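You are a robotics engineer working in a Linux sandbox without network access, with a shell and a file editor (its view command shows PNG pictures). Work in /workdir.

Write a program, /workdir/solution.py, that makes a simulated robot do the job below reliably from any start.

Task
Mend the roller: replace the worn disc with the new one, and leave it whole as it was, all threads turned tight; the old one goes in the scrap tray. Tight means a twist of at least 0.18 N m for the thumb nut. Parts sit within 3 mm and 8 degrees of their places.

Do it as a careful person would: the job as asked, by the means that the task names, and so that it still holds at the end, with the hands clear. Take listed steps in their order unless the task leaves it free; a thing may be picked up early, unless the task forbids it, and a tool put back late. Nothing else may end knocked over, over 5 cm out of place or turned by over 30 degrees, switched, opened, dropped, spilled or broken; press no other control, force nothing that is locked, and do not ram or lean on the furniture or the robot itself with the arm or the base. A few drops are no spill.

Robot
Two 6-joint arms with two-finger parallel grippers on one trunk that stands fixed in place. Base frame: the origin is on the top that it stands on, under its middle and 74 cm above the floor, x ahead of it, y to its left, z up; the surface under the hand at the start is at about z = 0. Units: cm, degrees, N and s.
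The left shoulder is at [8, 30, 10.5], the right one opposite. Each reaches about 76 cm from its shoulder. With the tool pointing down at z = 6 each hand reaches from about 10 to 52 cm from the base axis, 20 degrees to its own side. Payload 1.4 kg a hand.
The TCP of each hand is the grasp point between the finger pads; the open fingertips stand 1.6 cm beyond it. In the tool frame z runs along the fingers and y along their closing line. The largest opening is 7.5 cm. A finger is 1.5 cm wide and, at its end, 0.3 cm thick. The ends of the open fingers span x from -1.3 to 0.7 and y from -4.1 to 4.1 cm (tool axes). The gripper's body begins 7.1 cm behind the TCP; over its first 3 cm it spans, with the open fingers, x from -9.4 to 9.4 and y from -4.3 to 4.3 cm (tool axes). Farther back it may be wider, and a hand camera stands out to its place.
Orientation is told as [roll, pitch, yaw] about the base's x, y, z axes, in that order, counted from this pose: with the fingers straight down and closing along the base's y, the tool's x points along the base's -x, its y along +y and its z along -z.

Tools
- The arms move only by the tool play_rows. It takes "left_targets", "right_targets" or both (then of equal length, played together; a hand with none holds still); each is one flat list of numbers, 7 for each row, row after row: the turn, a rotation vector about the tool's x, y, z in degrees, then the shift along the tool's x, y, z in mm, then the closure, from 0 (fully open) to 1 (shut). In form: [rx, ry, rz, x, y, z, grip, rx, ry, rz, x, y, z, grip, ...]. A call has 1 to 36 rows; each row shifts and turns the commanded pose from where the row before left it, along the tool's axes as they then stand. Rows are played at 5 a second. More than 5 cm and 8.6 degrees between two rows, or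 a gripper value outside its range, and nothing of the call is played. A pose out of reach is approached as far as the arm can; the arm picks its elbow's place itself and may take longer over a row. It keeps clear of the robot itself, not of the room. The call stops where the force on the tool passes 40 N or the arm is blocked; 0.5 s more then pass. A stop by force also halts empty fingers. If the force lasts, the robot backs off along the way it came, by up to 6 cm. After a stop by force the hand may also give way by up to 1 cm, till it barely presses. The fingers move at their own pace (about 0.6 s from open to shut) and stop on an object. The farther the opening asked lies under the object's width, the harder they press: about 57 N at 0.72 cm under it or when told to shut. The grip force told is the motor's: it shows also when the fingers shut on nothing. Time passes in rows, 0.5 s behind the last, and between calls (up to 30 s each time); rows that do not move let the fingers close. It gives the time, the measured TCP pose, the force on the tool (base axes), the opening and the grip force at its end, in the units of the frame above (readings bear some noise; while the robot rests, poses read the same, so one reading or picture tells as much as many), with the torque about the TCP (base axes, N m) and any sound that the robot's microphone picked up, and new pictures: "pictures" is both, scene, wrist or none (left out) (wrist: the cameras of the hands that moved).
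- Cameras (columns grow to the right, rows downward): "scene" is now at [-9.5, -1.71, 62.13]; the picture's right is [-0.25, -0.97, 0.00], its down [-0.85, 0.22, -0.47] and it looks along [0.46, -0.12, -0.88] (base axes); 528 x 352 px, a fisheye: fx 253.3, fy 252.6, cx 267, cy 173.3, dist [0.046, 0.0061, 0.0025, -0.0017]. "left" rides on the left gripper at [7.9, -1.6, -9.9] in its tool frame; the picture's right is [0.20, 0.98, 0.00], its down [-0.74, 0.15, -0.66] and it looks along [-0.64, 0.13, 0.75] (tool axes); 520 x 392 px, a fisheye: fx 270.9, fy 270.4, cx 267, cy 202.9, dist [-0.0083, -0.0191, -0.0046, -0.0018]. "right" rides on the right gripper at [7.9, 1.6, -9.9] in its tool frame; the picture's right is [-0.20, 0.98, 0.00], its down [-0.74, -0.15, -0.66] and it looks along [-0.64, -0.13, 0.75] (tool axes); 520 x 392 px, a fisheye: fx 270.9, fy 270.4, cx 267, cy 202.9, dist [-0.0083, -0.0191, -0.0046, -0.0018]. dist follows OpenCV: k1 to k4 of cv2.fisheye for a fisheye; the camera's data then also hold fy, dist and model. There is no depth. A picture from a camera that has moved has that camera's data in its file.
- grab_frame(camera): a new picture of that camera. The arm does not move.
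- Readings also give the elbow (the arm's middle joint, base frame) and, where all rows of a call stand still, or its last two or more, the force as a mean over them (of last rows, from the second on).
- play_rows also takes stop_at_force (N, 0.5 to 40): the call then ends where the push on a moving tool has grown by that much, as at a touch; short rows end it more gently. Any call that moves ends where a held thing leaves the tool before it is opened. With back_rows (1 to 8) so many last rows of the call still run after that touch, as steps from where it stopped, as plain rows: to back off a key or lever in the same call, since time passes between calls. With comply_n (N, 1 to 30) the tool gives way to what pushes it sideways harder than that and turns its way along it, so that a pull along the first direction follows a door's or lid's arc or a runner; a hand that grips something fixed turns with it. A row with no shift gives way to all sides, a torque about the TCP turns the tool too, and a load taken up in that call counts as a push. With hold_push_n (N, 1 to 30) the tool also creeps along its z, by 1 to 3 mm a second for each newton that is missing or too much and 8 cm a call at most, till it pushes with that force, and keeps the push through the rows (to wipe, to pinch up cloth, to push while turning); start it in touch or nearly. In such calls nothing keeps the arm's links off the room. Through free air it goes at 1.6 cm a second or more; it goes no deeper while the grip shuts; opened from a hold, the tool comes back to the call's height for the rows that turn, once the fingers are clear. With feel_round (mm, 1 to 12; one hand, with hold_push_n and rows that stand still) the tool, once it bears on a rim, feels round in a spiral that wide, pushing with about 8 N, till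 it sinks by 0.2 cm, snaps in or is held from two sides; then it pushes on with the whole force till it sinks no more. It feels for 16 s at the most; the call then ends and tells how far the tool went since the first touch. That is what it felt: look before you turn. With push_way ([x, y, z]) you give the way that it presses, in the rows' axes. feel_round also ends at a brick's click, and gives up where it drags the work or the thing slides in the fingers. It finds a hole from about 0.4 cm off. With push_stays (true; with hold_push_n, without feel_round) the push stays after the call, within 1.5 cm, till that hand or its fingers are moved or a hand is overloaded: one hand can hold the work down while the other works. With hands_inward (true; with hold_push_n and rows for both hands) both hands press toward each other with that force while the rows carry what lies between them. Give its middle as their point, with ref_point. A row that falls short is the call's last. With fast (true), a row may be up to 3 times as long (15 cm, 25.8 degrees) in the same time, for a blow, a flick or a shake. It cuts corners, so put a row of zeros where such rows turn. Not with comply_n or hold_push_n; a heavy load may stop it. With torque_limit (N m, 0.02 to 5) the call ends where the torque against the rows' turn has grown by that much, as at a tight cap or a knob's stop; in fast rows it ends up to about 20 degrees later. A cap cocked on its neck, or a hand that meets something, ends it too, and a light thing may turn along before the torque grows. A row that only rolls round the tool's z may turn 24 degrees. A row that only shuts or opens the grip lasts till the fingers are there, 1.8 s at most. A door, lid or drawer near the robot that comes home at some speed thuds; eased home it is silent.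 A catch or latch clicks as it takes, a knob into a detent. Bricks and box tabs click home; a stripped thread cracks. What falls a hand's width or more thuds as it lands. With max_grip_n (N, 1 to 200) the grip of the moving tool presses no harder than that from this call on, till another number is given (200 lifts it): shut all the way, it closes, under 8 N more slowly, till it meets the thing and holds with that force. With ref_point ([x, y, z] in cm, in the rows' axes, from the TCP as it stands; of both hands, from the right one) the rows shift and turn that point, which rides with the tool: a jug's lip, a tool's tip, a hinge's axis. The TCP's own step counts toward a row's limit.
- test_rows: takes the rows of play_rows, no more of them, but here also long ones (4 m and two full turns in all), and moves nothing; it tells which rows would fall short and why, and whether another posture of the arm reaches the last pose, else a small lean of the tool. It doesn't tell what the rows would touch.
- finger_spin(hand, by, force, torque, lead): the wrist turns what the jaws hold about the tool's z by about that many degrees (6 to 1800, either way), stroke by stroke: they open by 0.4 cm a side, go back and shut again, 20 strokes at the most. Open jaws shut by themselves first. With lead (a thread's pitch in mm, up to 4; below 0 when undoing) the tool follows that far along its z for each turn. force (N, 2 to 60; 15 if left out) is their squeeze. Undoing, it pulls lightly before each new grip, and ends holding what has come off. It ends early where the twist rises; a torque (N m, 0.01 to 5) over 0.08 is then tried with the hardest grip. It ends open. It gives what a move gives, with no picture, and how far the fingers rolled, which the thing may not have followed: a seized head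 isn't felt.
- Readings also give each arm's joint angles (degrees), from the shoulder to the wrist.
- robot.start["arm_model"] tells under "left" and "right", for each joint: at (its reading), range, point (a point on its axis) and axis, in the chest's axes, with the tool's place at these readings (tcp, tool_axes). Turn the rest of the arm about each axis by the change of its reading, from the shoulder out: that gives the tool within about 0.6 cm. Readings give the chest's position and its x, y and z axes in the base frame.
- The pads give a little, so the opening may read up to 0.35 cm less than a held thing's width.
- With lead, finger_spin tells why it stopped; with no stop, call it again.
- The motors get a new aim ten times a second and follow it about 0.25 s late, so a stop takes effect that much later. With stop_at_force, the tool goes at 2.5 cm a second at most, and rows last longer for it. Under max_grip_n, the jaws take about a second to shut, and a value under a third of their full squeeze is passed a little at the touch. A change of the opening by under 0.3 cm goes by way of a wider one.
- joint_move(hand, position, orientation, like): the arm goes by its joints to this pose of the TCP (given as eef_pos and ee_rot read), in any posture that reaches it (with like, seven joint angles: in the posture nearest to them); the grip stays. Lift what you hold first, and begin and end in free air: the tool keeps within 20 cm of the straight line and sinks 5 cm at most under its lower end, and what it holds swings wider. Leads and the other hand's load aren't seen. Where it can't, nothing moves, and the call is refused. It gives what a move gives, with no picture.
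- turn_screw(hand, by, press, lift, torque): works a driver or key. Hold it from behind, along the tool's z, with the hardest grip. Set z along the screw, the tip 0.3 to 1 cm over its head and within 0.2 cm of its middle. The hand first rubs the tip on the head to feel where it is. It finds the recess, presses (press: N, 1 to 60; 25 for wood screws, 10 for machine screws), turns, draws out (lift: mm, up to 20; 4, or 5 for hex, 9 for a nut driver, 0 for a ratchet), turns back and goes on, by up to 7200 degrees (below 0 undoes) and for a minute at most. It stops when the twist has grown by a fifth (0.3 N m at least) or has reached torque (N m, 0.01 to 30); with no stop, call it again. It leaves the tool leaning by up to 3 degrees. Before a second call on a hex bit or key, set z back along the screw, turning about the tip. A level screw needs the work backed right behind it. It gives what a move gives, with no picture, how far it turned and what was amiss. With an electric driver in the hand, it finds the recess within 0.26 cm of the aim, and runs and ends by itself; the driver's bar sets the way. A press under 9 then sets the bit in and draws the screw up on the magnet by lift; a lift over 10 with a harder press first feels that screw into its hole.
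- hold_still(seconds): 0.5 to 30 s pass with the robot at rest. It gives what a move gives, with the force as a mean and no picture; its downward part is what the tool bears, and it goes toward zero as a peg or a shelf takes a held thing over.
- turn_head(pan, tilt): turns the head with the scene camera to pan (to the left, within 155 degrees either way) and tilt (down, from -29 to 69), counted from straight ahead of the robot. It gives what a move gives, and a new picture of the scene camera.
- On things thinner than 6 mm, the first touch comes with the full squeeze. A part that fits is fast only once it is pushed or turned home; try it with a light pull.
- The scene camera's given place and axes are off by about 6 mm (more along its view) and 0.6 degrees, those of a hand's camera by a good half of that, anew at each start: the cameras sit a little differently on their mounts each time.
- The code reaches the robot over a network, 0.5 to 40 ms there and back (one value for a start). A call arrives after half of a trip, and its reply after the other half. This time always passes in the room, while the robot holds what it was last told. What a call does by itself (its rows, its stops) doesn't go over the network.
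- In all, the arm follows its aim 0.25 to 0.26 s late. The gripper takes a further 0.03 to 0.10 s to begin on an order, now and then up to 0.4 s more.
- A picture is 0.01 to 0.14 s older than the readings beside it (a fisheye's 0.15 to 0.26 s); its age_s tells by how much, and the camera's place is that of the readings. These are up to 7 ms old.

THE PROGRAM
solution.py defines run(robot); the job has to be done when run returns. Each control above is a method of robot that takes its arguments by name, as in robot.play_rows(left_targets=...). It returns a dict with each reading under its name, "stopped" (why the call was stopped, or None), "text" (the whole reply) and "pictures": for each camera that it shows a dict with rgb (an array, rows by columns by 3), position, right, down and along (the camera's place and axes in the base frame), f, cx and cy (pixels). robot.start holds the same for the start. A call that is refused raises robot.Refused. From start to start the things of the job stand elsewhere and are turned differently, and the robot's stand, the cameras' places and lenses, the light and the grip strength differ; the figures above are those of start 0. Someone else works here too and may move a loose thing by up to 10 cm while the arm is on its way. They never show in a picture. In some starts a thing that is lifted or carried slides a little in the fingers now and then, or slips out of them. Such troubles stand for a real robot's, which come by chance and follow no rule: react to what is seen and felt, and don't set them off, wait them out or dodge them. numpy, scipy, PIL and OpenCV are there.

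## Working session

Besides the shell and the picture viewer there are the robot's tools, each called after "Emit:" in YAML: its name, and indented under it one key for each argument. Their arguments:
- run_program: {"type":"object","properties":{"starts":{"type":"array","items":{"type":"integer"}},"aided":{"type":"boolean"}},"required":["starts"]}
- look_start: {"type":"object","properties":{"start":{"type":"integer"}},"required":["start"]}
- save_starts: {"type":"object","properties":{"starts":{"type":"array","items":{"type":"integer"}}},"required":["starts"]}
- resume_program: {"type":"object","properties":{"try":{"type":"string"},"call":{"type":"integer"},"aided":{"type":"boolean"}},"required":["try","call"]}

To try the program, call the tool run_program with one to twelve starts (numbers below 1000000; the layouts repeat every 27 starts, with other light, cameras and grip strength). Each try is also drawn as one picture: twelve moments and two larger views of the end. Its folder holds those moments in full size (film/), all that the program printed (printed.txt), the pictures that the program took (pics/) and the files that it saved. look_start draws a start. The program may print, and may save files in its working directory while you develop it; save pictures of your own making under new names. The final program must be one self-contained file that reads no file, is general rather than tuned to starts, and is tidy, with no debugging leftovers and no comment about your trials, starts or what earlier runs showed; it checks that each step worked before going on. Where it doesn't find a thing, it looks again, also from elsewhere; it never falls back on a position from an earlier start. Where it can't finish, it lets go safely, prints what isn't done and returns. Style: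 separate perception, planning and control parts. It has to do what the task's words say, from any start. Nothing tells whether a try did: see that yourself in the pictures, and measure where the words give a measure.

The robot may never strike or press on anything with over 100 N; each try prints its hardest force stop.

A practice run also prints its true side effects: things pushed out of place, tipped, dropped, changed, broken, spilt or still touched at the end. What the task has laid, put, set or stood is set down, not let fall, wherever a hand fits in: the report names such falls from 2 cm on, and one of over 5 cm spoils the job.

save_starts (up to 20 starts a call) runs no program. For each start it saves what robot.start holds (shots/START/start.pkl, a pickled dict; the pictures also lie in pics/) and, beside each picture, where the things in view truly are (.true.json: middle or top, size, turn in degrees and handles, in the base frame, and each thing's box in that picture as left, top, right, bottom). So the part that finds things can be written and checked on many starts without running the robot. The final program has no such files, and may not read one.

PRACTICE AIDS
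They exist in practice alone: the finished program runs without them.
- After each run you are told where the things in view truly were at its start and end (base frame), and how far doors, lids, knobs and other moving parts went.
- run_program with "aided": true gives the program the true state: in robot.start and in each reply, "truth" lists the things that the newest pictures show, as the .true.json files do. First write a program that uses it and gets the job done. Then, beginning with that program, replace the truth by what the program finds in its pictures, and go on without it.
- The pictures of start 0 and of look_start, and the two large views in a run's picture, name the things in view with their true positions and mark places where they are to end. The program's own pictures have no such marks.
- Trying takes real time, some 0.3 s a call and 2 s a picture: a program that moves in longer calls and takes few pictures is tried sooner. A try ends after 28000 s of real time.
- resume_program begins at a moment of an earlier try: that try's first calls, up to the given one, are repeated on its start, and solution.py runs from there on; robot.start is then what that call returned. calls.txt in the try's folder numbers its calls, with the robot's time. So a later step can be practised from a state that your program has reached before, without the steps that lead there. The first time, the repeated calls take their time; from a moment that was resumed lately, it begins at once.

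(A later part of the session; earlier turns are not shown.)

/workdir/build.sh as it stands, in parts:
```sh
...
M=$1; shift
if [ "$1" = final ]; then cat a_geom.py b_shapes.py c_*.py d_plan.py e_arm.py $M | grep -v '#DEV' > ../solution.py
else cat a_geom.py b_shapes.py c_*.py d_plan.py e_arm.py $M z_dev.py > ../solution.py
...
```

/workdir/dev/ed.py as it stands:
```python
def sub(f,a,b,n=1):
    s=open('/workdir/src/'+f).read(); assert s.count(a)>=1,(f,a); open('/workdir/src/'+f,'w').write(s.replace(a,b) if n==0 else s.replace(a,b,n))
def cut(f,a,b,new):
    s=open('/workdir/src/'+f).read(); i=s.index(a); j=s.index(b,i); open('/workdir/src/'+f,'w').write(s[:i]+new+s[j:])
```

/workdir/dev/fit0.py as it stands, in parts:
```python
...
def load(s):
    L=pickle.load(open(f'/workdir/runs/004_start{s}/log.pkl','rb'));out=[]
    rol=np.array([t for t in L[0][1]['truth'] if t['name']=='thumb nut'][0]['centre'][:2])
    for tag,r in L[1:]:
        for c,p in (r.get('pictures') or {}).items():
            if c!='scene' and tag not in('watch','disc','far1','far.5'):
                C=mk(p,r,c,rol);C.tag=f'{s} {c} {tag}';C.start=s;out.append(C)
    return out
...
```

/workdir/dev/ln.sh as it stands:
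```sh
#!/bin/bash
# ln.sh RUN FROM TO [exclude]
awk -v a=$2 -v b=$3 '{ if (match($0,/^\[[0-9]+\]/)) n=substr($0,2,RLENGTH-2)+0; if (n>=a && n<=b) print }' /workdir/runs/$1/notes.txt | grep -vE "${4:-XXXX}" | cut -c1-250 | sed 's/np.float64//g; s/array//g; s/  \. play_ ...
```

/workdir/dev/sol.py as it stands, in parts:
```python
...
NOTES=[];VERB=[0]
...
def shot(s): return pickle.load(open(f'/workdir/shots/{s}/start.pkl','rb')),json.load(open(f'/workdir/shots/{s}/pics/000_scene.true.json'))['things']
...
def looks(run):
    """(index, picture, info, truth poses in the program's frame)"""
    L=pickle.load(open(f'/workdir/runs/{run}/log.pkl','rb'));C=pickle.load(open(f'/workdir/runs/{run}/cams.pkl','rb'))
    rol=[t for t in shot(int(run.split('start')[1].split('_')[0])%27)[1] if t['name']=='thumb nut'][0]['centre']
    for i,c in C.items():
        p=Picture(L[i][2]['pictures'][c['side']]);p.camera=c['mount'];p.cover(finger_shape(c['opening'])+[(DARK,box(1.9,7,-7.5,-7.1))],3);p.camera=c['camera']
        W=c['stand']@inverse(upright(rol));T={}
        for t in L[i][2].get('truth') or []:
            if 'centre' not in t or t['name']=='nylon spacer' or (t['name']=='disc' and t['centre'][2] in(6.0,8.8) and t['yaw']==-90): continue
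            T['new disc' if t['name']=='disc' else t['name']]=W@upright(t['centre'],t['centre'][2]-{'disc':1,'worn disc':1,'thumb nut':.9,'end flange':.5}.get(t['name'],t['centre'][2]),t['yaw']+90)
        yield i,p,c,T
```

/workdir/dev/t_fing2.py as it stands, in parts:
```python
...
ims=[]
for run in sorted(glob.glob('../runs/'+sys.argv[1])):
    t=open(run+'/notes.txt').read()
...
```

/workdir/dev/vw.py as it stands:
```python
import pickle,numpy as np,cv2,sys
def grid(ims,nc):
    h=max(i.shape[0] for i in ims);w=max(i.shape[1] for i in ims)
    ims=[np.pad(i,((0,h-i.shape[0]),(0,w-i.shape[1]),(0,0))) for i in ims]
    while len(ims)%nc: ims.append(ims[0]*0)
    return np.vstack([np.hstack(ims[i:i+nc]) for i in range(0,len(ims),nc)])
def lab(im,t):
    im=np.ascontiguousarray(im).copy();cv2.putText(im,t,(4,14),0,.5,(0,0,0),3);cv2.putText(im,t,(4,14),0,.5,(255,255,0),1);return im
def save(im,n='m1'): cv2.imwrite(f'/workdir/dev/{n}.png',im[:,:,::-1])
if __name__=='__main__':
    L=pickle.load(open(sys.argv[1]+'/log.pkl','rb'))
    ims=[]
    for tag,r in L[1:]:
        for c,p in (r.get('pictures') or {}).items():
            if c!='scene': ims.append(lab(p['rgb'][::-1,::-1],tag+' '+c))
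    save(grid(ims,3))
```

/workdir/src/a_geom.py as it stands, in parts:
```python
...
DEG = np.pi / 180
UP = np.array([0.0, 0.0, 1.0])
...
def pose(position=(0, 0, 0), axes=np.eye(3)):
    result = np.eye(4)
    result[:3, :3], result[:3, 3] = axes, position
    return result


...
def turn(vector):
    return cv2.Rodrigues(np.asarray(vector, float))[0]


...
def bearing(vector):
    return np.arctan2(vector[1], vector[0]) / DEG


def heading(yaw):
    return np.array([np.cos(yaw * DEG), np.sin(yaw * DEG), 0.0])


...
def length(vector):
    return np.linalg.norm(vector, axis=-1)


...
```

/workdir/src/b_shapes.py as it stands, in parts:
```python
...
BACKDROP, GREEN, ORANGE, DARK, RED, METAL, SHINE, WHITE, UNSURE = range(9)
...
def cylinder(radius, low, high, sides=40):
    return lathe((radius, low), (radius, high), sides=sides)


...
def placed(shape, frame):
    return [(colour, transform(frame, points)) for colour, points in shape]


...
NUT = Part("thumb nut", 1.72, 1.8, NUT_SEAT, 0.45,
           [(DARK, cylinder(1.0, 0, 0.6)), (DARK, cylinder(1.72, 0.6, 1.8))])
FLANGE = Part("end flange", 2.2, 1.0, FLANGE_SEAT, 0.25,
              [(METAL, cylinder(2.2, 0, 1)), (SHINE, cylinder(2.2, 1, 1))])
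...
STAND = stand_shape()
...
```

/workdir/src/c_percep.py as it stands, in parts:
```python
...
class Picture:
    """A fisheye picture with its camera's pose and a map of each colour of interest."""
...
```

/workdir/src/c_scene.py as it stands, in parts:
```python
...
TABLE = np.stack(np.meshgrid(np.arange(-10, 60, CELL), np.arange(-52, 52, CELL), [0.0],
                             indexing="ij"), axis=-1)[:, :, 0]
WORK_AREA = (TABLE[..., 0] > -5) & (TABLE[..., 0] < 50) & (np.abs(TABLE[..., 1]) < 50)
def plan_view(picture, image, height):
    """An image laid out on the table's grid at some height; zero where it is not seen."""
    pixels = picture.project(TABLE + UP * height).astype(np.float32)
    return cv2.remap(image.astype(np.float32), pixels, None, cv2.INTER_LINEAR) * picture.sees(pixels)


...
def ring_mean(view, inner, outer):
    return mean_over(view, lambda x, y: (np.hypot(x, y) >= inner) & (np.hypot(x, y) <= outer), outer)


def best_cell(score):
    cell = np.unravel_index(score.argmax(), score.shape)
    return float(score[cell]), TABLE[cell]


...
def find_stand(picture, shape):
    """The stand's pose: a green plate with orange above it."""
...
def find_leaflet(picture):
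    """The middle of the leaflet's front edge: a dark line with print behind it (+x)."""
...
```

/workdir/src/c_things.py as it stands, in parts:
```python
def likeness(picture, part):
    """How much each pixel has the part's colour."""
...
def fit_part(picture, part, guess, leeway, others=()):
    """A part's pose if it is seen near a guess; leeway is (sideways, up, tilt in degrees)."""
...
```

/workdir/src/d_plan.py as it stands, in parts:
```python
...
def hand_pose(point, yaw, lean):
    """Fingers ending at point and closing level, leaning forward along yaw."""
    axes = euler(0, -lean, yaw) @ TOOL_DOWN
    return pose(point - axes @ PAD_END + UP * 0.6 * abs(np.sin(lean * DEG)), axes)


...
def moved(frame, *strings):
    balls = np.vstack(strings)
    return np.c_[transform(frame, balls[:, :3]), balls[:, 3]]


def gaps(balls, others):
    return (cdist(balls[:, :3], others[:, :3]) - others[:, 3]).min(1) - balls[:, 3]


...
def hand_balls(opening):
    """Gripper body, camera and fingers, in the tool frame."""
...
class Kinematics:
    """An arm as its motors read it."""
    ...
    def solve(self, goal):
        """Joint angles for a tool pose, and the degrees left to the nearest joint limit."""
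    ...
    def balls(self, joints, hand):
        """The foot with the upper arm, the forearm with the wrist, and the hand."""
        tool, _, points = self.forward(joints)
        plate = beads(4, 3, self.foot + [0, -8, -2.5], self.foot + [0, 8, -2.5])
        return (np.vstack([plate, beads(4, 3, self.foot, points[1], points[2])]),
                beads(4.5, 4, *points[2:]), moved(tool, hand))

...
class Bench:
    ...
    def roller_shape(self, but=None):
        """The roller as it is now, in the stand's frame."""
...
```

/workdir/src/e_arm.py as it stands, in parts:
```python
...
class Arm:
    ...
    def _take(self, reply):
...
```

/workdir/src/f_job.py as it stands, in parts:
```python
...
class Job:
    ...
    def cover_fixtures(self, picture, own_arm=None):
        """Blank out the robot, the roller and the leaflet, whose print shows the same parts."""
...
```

```bash
cd /workdir/dev; cat > t_bias.py <<'EOF'
from sol import *
import re
E={}
for run in sorted(glob.glob('../runs/'+sys.argv[1])):
    t=open(run+'/notes.txt').read()
    H={int(i):(np.array(a.split(),float),np.array(b.split(),float)) for i,a,b in re.findall(r'\[(\d+)\] held \[(.*?)\] off axis \[(.*?)\]',t)}
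    L=pickle.load(open(run+'/log.pkl','rb'));C=pickle.load(open(run+'/cams.pkl','rb'))
    rol=np.array([t for t in shot(int(run.split('start')[1].split('_')[0])%27)[1] if t['name']=='thumb nut'][0]['centre'])
    for i,(a,b) in H.items():
        n=C[i]['load'];T=[t for t in L[i][2].get('truth') or [] if t['name']==n.replace('new ','') and t['centre'][2]>15]
        if not T or 20<T[0]['tilt']<160: continue
        c=np.array(T[0]['centre'])-rol*[1,1,0]-UP*{'new disc':1,'thumb nut':.9,'end flange':.5}[n]
        yaw=bearing(C[i]['tool'][:,1])-90
        e=turn(-UP*yaw*DEG)@(b-c);e[1]*=1 if C[i]['side']=='right' else -1
        E.setdefault(n,[]).append(e)
for n,e in E.items(): print(n,len(e),np.mean(e,0).round(3).tolist(),np.std(e,0).round(3).tolist(),np.abs(e).max(0))
EOF
python3 t_bias.py '01[02]_*'; cd ..; dev/ln.sh 012_start4 243 277 "register|route|blob" | cut -c1-150
```

```text
new disc 24 [0.015, -0.014, 0.068] [0.034, 0.04, 0.036] [0.07 0.07 0.13]
end flange 29 [-0.034, -0.004, 0.053] [0.049, 0.037, 0.09] [0.16 0.09 0.23]
thumb nut 30 [-0.122, 0.012, 0.064] [0.059, 0.038, 0.043] [0.22 0.08 0.14]
[243] l t329 [30.55, -6.43, 18.38] [-2.2, -39.6, -53.4] F [-0.45, 0.69, -0.76] T [0.0, 0.03, -0.02] w 3.33 53.40
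[243] TRUTH thumb nut [31.1, -7.3, 17.3] -137.00 1
[243] fit thumb nut 50 0.85 1.00 [31.53 -6.79 16.45 0.24 0.27 66.02] [ 0.02 -0.08 -0.03] 
[243] held [31.53 -6.79 16.45 0.24 0.27 66.02] off axis [-0.03 -0.23 16.45]
[244] l t330 [30.54, -6.35, 17.31] [-2.0, -39.3, -53.4] F [0.0, -1.0, 0.7] T [0.03, 0.02, 0.01] w 3.33 52.90
[245] l t331 [30.51, -6.33, 17.28] [-2.0, -39.5, -53.4] F [0.1, 2.0, 0.0] T [0.05, 0.01, 0.0] w 3.33 52.90
[245] sink [-0.06 -0.12 0.73] 0.12
[246] l t332 [30.59, -6.18, 17.09] [-2.1, -39.6, -53.3] F [1.1, -2.3, 0.7] T [0.0, 0.03, -0.03] w 3.33 53.00
[246] sink [0.02 0.03 0.54] 0.00
[247] l t333 [30.46, -6.23, 17.0] [-2.0, -39.6, -53.4] F [1.4, -1.3, 0.7] T [0.01, -0.01, 0.01] w 3.33 52.50
[247] sink [-0.11 -0.02 0.45] 0.00
[248] l t333 [30.53, -6.25, 16.94] [-1.8, -39.8, -53.4] F [0.5, 0.1, 1.0] T [0.04, 0.02, 0.0] w 3.33 52.50
[248] sink [-0.04 -0.04 0.39] 0.09
[249] l t334 [30.56, -6.23, 16.92] [-1.9, -39.7, -53.4] F [0.5, 0.5, 1.2] T [0.0, -0.04, 0.0] w 3.33 53.00
[249] sink [-0.01 -0.02 0.36] 0.22
[250] l t335 [30.56, -6.23, 16.92] [-1.9, -39.8, -53.4] F [-1.0, 0.4, 2.8] T [-0.01, 0.01, 0.0] w 3.33 53.10
[250] sink [-0.01 -0.02 0.36] 0.37
[251] l t336 [30.5, -6.26, 16.89] [-1.9, -39.9, -53.5] F [-1.6, 2.3, 1.2] T [-0.02, -0.01, -0.02] w 3.33 52.60
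[251] sink [-0.07 -0.05 0.33] 0.49
[252] l t336 [30.6, -6.17, 16.89] [-1.9, -39.9, -53.3] F [-0.8, 1.4, 3.1] T [0.0, 0.05, 0.02] w 3.33 53.30
[252] sink [0.03 0.04 0.33] 0.64
[252] probe (0, 0, 0) 14.94
[253] l t337 [30.56, -6.25, 18.46] [-1.9, -39.7, -53.4] F [-1.6, 1.2, -2.2] T [-0.05, -0.03, 0.02] w 3.33 52.90
[254] l t338 [30.55, -6.26, 18.46] [-1.8, -39.8, -53.4] F [-0.77, 0.49, -0.92] T [0.02, 0.02, -0.04] w 3.33 52.50
[255] l t339 [30.55, -6.27, 18.46] [-1.8, -39.8, -53.4] F [-0.43, 0.48, -0.65] T [-0.01, -0.01, -0.02] w 3.33 52.70
[255] TRUTH thumb nut [31.1, -7.2, 17.3] -137.00 0
[255] fit thumb nut 52 0.87 1.00 [31.58 -6.65 16.49 0.11 0.12 66.31] [ 0.01 -0.02 -0.02] 
[255] held [31.58 -6.65 16.49 0.11 0.12 66.31] off axis [ 0.03 -0.09 16.49]
[256] l t340 [30.61, -6.38, 17.88] [-1.8, -39.8, -53.4] F [-0.2, 0.0, -0.1] T [0.0, 0.03, 0.0] w 3.33 52.80
[257] l t340 [30.6, -6.34, 17.65] [-1.8, -39.7, -53.4] F [-0.3, -1.0, 0.2] T [0.0, -0.01, 0.01] w 3.33 52.90
[257] sink [-0.01 -0.03 1.08] 0.00
[258] l t341 [30.61, -6.35, 17.25] [-1.6, -39.7, -53.5] F [0.3, -1.7, 0.8] T [0.02, 0.04, -0.02] w 3.33 52.80
[258] sink [-0. -0.04 0.68] 0.00
[259] l t342 [30.62, -6.36, 17.13] [-1.6, -39.7, -53.5] F [1.3, 0.6, 0.7] T [0.03, 0.03, -0.01] w 3.33 52.90
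[259] sink [ 0.01 -0.05 0.56] 0.00
[260] l t343 [30.57, -6.41, 17.03] [-1.5, -39.8, -53.6] F [0.3, -0.4, -0.1] T [0.01, 0.04, 0.0] w 3.33 53.00
[260] sink [-0.04 -0.1 0.46] 0.00
[261] l t344 [30.6, -6.42, 17.02] [-1.6, -40.1, -53.6] F [0.6, 0.4, 0.3] T [0.03, -0.02, 0.02] w 3.33 52.40
[261] sink [-0.02 -0.11 0.45] 0.14
[262] l t344 [30.61, -6.43, 16.99] [-1.5, -40.5, -53.6] F [0.6, -0.7, 1.7] T [0.05, 0.02, 0.01] w 3.33 52.70
[262] sink [-0.01 -0.12 0.42] 0.26
[263] l t345 [30.64, -6.34, 17.01] [-1.6, -40.5, -53.5] F [0.8, -1.0, 1.4] T [0.02, 0.01, -0.02] w 3.33 53.10
[263] sink [ 0.02 -0.03 0.44] 0.43
[264] l t346 [30.74, -6.4, 16.97] [-1.6, -40.7, -53.4] F [0.8, 0.1, 1.9] T [0.04, 0.0, 0.03] w 3.33 52.70
[264] sink [ 0.12 -0.09 0.4 ] 0.54
[265] l t346 [30.64, -6.44, 16.94] [-1.6, -41.0, -53.5] F [0.1, -0.4, 1.3] T [0.02, -0.01, -0.01] w 3.33 53.30
[265] sink [ 0.02 -0.13 0.37] 0.66
[266] l t347 [30.77, -6.36, 16.97] [-1.7, -41.0, -53.4] F [0.6, -0.9, 2.1] T [0.0, -0.04, 0.0] w 3.33 53.10
[266] sink [ 0.15 -0.05 0.4 ] 0.84
[267] l t348 [30.75, -6.37, 16.95] [-1.6, -41.0, -53.6] F [0.5, -0.9, 2.1] T [-0.03, -0.01, 0.01] w 3.33 52.30
[267] sink [ 0.13 -0.06 0.38] 0.97
[267] probe (0.15, 0, 0) 15.00
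[268] l t349 [30.46, -6.29, 18.38] [-1.3, -39.8, -53.9] F [-0.6, 0.6, -1.4] T [-0.06, 0.01, -0.06] w 3.33 52.80
[269] l t349 [30.46, -6.29, 18.4] [-1.4, -39.9, -53.9] F [-0.45, 0.89, -0.66] T [-0.01, 0.0, -0.03] w 3.33 52.30
[270] l t350 [30.46, -6.3, 18.4] [-1.4, -39.9, -53.9] F [-0.37, 0.52, -0.81] T [-0.01, -0.01, -0.01] w 3.33 52.70
[270] fit thumb nut 46 0.77 1.00 [31.56 -6.67 16.46 -0.07 -0.12 66.14] [ 0. -0.01 -0.01] 
[270] held [31.56 -6.67 16.46 -0.07 -0.12 66.14] off axis [ 0. -0.11 16.46]
[271] l t351 [30.51, -6.14, 17.48] [-1.5, -39.6, -53.6] F [1.3, -2.4, 1.1] T [0.1, -0.02, -0.01] w 3.33 53.10
[272] l t352 [30.28, -6.16, 17.31] [-1.4, -39.6, -53.8] F [0.5, -1.5, 1.0] T [0.01, 0.03, -0.03] w 3.33 53.00
[272] sink [-0.12 -0.1 0.75] 0.00
[273] l t353 [30.28, -6.07, 17.16] [-1.5, -39.6, -53.8] F [0.1, -1.3, 0.6] T [0.03, 0.03, 0.02] w 3.33 52.70
[273] sink [-0.12 -0.01 0.6 ] 0.00
[274] l t354 [30.33, -6.16, 17.15] [-1.5, -39.8, -53.7] F [0.9, 0.0, 0.8] T [0.04, 0.03, 0.02] w 3.33 52.50
[274] sink [-0.07 -0.1 0.59] 0.14
[275] l t354 [30.33, -6.06, 16.92] [-1.5, -39.7, -53.7] F [0.9, -0.4, -0.3] T [0.03, 0.03, 0.0] w 3.33 52.60
[275] sink [-0.07 -0.01 0.36] 0.00
[276] l t355 [30.46, -6.08, 16.82] [-1.5, -40.1, -53.6] F [0.7, -0.5, 1.3] T [0.01, 0.0, 0.0] w 3.33 52.40
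[276] sink [ 0.05 -0.03 0.26] 0.00
[277] l t356 [30.45, -6.07, 16.55] [-1.5, -40.0, -53.6] F [1.3, -0.5, 0.2] T [0.0, 0.0, 0.04] w 3.33 53.00
[277] sink [ 0.04 -0.02 -0.01] 0.00
[277] probe (-0.15, 0, 0) 14.59
```

```bash
cd /workdir/dev; python3 - <<'EOF'
from sol import *
print([(t['name'],t.get('size')) for t in shot(0)[1]])
EOF
cat > t_nut.py <<'EOF'
from sol import *
S=[]
for run in sorted(glob.glob('../runs/01[02]_*')):
    if run.endswith('012_start12'): continue
    L=pickle.load(open(run+'/log.pkl','rb'))
    import re
    t=open(run+'/notes.txt').read()
    I={int(i) for i in re.findall(r'\[(\d+)\] fit thumb',t)}
    for i,p,c,T in looks(run[8:]):
        if i in I and 'thumb nut' in T: S.append((run[8:],i,p,c,T['thumb nut']))
for r,lo in ((1.72,.6),(1.74,.6),(1.75,.6),(1.74,.55),(1.74,.65)):
    NUT.shape=[(DARK, cylinder(1.0, 0, lo)), (DARK, cylinder(r, lo, 1.8))];E={}
    for run,i,p,c,T in S:
        kind='held' if c['load'] else 'lying' if T[2,3]<2 else 'shaft'
        f=fit_part(p,NUT,T,(0.4,0.4,0.5),placed(STAND+placed(FLANGE.shape,pose(UP*12.6))+[(UNSURE,cylinder(.8,13.6,15.5))],c['stand']) if kind=='held' else ())
        if f is None: continue
        yaw=bearing(c['tool'][:,1])-90
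        if kind=='lying': kind+='_%d'%(0 if c['tool'][2,3]<2.8 else 1 if c['tool'][2,3]<6 else 2)
        E.setdefault(kind,[]).append(np.r_[turn(-UP*yaw*DEG)@(f[:3,3]-T[:3,3]),NOTES[-1][3]])
    print(r,lo)
    for k,e in sorted(E.items()): print('  ',k,len(e),np.mean(e,0),np.std(e,0))
EOF
python3 t_nut.py
```

```text
[('disc', [5.5, 5.6, 2.0]), ('disc', [5.5, 5.6, 2.0]), ('disc', [5.5, 5.6, 2.0]), ('end flange', [4.3, 4.3, 1.0]), ('thumb nut', [3.3, 3.3, 1.8]), ('worn disc', [5.5, 5.6, 2.0]), ('roll scrap', [14.4, 11.4]), ('scrap tray', [15.0, 12.0, 3.5]), ('roller leaflet', [42.0, 19.3, 26.5])]
1.72 0.6
   held 30 [-0.09 -0.01  0.05  0.94] [0.06 0.04 0.04 0.06]
   lying_0 26 [-0.19 -0.03  0.04  0.83] [0.08 0.12 0.06 0.17]
   lying_1 27 [-0.14 -0.05  0.    0.96] [0.08 0.12 0.07 0.02]
   lying_2 27 [-0.07 -0.07 -0.04  0.97] [0.06 0.13 0.06 0.02]
   shaft 22 [-0.12  0.    0.03  0.76] [0.05 0.03 0.03 0.1 ]
1.74 0.6
   held 30 [-0.02 -0.01  0.    0.94] [0.06 0.04 0.05 0.06]
   lying_0 26 [-0.08 -0.03 -0.03  0.84] [0.07 0.11 0.06 0.16]
   lying_1 27 [-0.03 -0.05 -0.08  0.96] [0.08 0.11 0.07 0.02]
   lying_2 27 [ 0.04 -0.07 -0.16  0.97] [0.05 0.12 0.06 0.02]
   shaft 22 [-0.01 -0.   -0.06  0.76] [0.04 0.02 0.03 0.1 ]
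1.75 0.6
   held 30 [ 0.02 -0.01 -0.02  0.95] [0.07 0.04 0.05 0.05]
   lying_0 26 [-0.02 -0.03 -0.06  0.85] [0.06 0.11 0.06 0.15]
   lying_1 27 [ 0.02 -0.05 -0.12  0.96] [0.07 0.11 0.07 0.03]
   lying_2 27 [ 0.09 -0.07 -0.23  0.97] [0.04 0.12 0.07 0.02]
   shaft 22 [ 0.04 -0.01 -0.11  0.76] [0.04 0.03 0.03 0.09]
1.74 0.55
   held 30 [ 0.1  -0.02 -0.05  0.94] [0.06 0.04 0.06 0.05]
   lying_0 26 [-0.02 -0.04 -0.06  0.82] [0.1  0.11 0.06 0.13]
   lying_1 27 [ 0.04 -0.06 -0.13  0.93] [0.11 0.1  0.08 0.03]
   lying_2 27 [ 0.11 -0.07 -0.23  0.95] [0.04 0.12 0.07 0.03]
   shaft 22 [ 0.03 -0.01 -0.09  0.75] [0.05 0.03 0.03 0.1 ]
1.74 0.65
   held 30 [-0.12 -0.01  0.05  0.93] [0.07 0.04 0.04 0.07]
   lying_0 25 [-0.12 -0.03  0.    0.83] [0.05 0.12 0.06 0.17]
   lying_1 27 [-0.09 -0.05 -0.04  0.95] [0.06 0.12 0.07 0.03]
   lying_2 27 [-0.02 -0.07 -0.11  0.98] [0.05 0.12 0.06 0.02]
   shaft 22 [-0.05 -0.   -0.04  0.76] [0.06 0.02 0.03 0.09]
```

```bash
cd /workdir/dev; python3 - <<'EOF'
from ed import *
sub('b_shapes.py','(DARK, cylinder(1.72, 0.6, 1.8))','(DARK, cylinder(1.74, 0.6, 1.8))')
from sol import *
st=shot(0)[0];K=Kinematics(st,'right');print(K.low,K.high,K.foot)
for lean in (-50,-45,-40,-35,-30,-20,-10,0,20,30,40,45,50,55):
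    out=[]
    for d in range(12,46,3):
        T=hand_pose(K.foot+d*heading(30)+UP*1.2,30,lean);j,m=K.solve(T);u,f,h=K.balls(j,hand_balls(5));b=h[h[:,3]>1.5]
        out.append('%4.0f/%2.0f'%(m,gaps(h,u).min()))
    print('%3d'%lean,*out,'table gap %.1f'%(lambda h:(h[h[:,3]>1.5,2]-h[h[:,3]>1.5,3]).min())(moved(T,hand_balls(5))))
print(list(range(12,46,3)))
EOF
cat > t_over.py <<'EOF'
from sol import *
import re
class R:
    def __init__(s,st): s.start=st
for run in sorted(glob.glob('../runs/012_*')):
    L=pickle.load(open(run+'/log.pkl','rb'));H=[l for l in L if l[0]=='turn_head']
    k=int(re.findall(r'\[(\d+)\] OVERVIEW',open(run+'/notes.txt').read())[0])
    J=Job(R(L[0][2]));b=J.bench;out=[]
    for n,kw,r in H[:1]+L[k+2:k+5]:
        for A in J.arms.values(): A._take(r)
        p=J.cover_fixtures(Picture(r['pictures']['scene']))
        if b.stand is None:
            b.stand=find_stand(p,b.roller_shape());b.leaflet=find_leaflet(J.cover_fixtures(p));b.mounted={};continue
        T={t['name']:np.array(t['centre']) for t in r['truth'] if 'centre' in t}
        for part in NUT,FLANGE:
            view = plan_view(p, likeness(p, part), 0.65 * part.height)
            score = WORK_AREA * (ring_mean(view, 0.5, 0.9 * part.radius)- np.maximum(ring_mean(view, part.radius + 0.5, part.radius + 2), 0))
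            near=length(TABLE-T.get(part.name,np.full(3,999)))<5
            s,pt=best_cell(score*~near)
            out.append('%s %.2f/%.2f%s'%(part.name[0],(score*near).max(),s,'(%d,%d)'%tuple(pt[:2]) if s>.28 else ''))
    print(run[17:],*out[::2],'|',*out[1::2])
EOF
python3 t_over.py
```

```text
[-148.  -88.    2.  -88.    2. -118.] [173. 118. 175.  88. 178. 118.] [  5.98 -30.     0.  ]
-50    7/ 2    3/ 4   -2/ 5   -7/ 5  -12/ 5  -20/ 3  -31/ 0  -90/ 2  -90/ 1  -90/ 1  -90/ 0  -90/ 0 table gap 0.6
-45   10/ 2    6/ 4    2/ 5   -2/ 6   -8/ 6  -14/ 4  -23/ 2  -90/ 1  -90/ 1  -90/ 1  -90/ 0  -90/ 0 table gap 1.7
-40   12/ 2    9/ 4    6/ 5    2/ 6   -3/ 6   -9/ 6  -17/ 4  -31/ 0  -90/ 0  -90/ 0  -90/-0  -90/ 1 table gap 2.7
-35   15/ 2   13/ 4    9/ 5    6/ 6    2/ 7   -4/ 7  -10/ 6  -20/ 3  -90/ 0  -90/ 0  -90/-0  -90/ 1 table gap 3.8
-30   18/ 1   16/ 3   13/ 5   10/ 7    6/ 8    2/ 8   -4/ 7  -12/ 5  -90/ 1  -90/-0  -90/ 0  -90/ 0 table gap 4.8
-20   23/-0   22/ 2   21/ 5   19/ 7   16/ 8   12/ 9    8/10    3/ 9   -4/ 7  -90/ 2  -90/ 1  -90/ 1 table gap 6.6
-10   28/-2   28/ 1   28/ 4   27/ 6   26/ 8   23/10   20/11   16/12   11/12    5/10   -7/ 7  -90/ 2 table gap 8.3
  0   31/-4   34/-1   35/ 2   36/ 5   35/ 7   34/10   32/12   29/14   26/15   22/15   16/14    7/11 table gap 9.6
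 20   20/-5   23/-4   27/-2   31/ 1   36/ 4   42/ 7   49/10   55/13   53/16   52/18   49/20   46/21 table gap 6.9
 30   16/-5   17/-5   19/-2   23/ 1   27/ 4   32/ 6   38/ 9   44/12   51/15   58/18   65/21   62/23 table gap 4.9
 40    6/-4   11/-6   12/-3   14/ 0   18/ 3   22/ 6   27/ 9   33/12   39/14   46/17   53/20   61/23 table gap 2.7
 45   -4/-4    9/-5    9/-3   10/ 0   13/ 3   17/ 6   22/ 9   28/11   34/14   40/17   47/19   54/22 table gap 1.6
 50  -14/-4   -2/-6    6/-3    6/ 0    8/ 3   12/ 6   17/ 8   22/11   28/13   34/16   41/19   48/22 table gap 0.5
 55  -24/-4  -13/-5    2/-3    2/ 0    4/ 3    7/ 5   12/ 8   17/10   23/13   29/16   36/19   43/22 table gap -0.7
[12, 15, 18, 21, 24, 27, 30, 33, 36, 39, 42, 45]
12 t 0.70/0.34(13,32) t 0.61/0.38(15,34) t 0.46/0.31(14,-33) | e 0.46/0.25 e 0.30/0.17 e 0.52/0.33(15,6)
14 t 0.98/0.32(33,5) t 0.98/0.34(33,5) t 0.99/0.34(33,5) | e 0.44/0.07 e 0.43/0.07 e 0.51/0.15
15 t 0.98/0.31(-1,5) t 0.98/0.35(14,-31) t 0.98/0.27 | e 0.30/0.04 e 0.24/0.01 e 0.39/0.06
16 t 0.97/0.27 t 0.98/0.29(12,-31) t 0.98/0.20 | e 0.59/0.21 e 0.53/0.08 e 0.59/0.23
17 t 0.99/0.29(15,18) t 0.98/0.26 t 0.99/0.31(14,-33) | e 0.22/0.04 e 0.35/0.07 e 0.50/0.17
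18 t 0.95/0.33(23,1) t 0.95/0.30(23,1) t 0.96/0.33(14,-34) | e 0.00/0.16 e 0.00/0.01 e 0.00/0.15
21 t 0.97/0.37(15,-34) t 0.97/0.33(12,32) t 0.97/0.45(15,-34) | e 0.62/0.26 e 0.42/0.12 e 0.61/0.25
22 t 0.98/0.26 t 0.99/0.25 t 0.99/0.22 | e 0.31/0.01 e 0.30/0.09 e 0.33/0.08
23 t 0.98/0.29(30,16) t 0.98/0.30(12,-30) t 0.99/0.27 | e 0.45/0.15 e 0.43/0.11 e 0.60/0.23
25 t 0.99/0.54(14,-32) t 0.98/0.62(14,32) t 0.99/0.54(13,-31) | e 0.68/0.36(17,38) e 0.47/0.33(17,38) e 0.62/0.14
26 t 0.99/0.31(14,-32) t 0.98/0.32(14,32) t 0.99/0.26 | e 0.47/0.15 e 0.40/0.10 e 0.66/0.26
4 t 0.88/0.33(14,-32) t 0.88/0.29(14,-32) t 0.91/0.34(14,-34) | e 0.52/0.23 e 0.28/0.03 e 0.51/0.27
```

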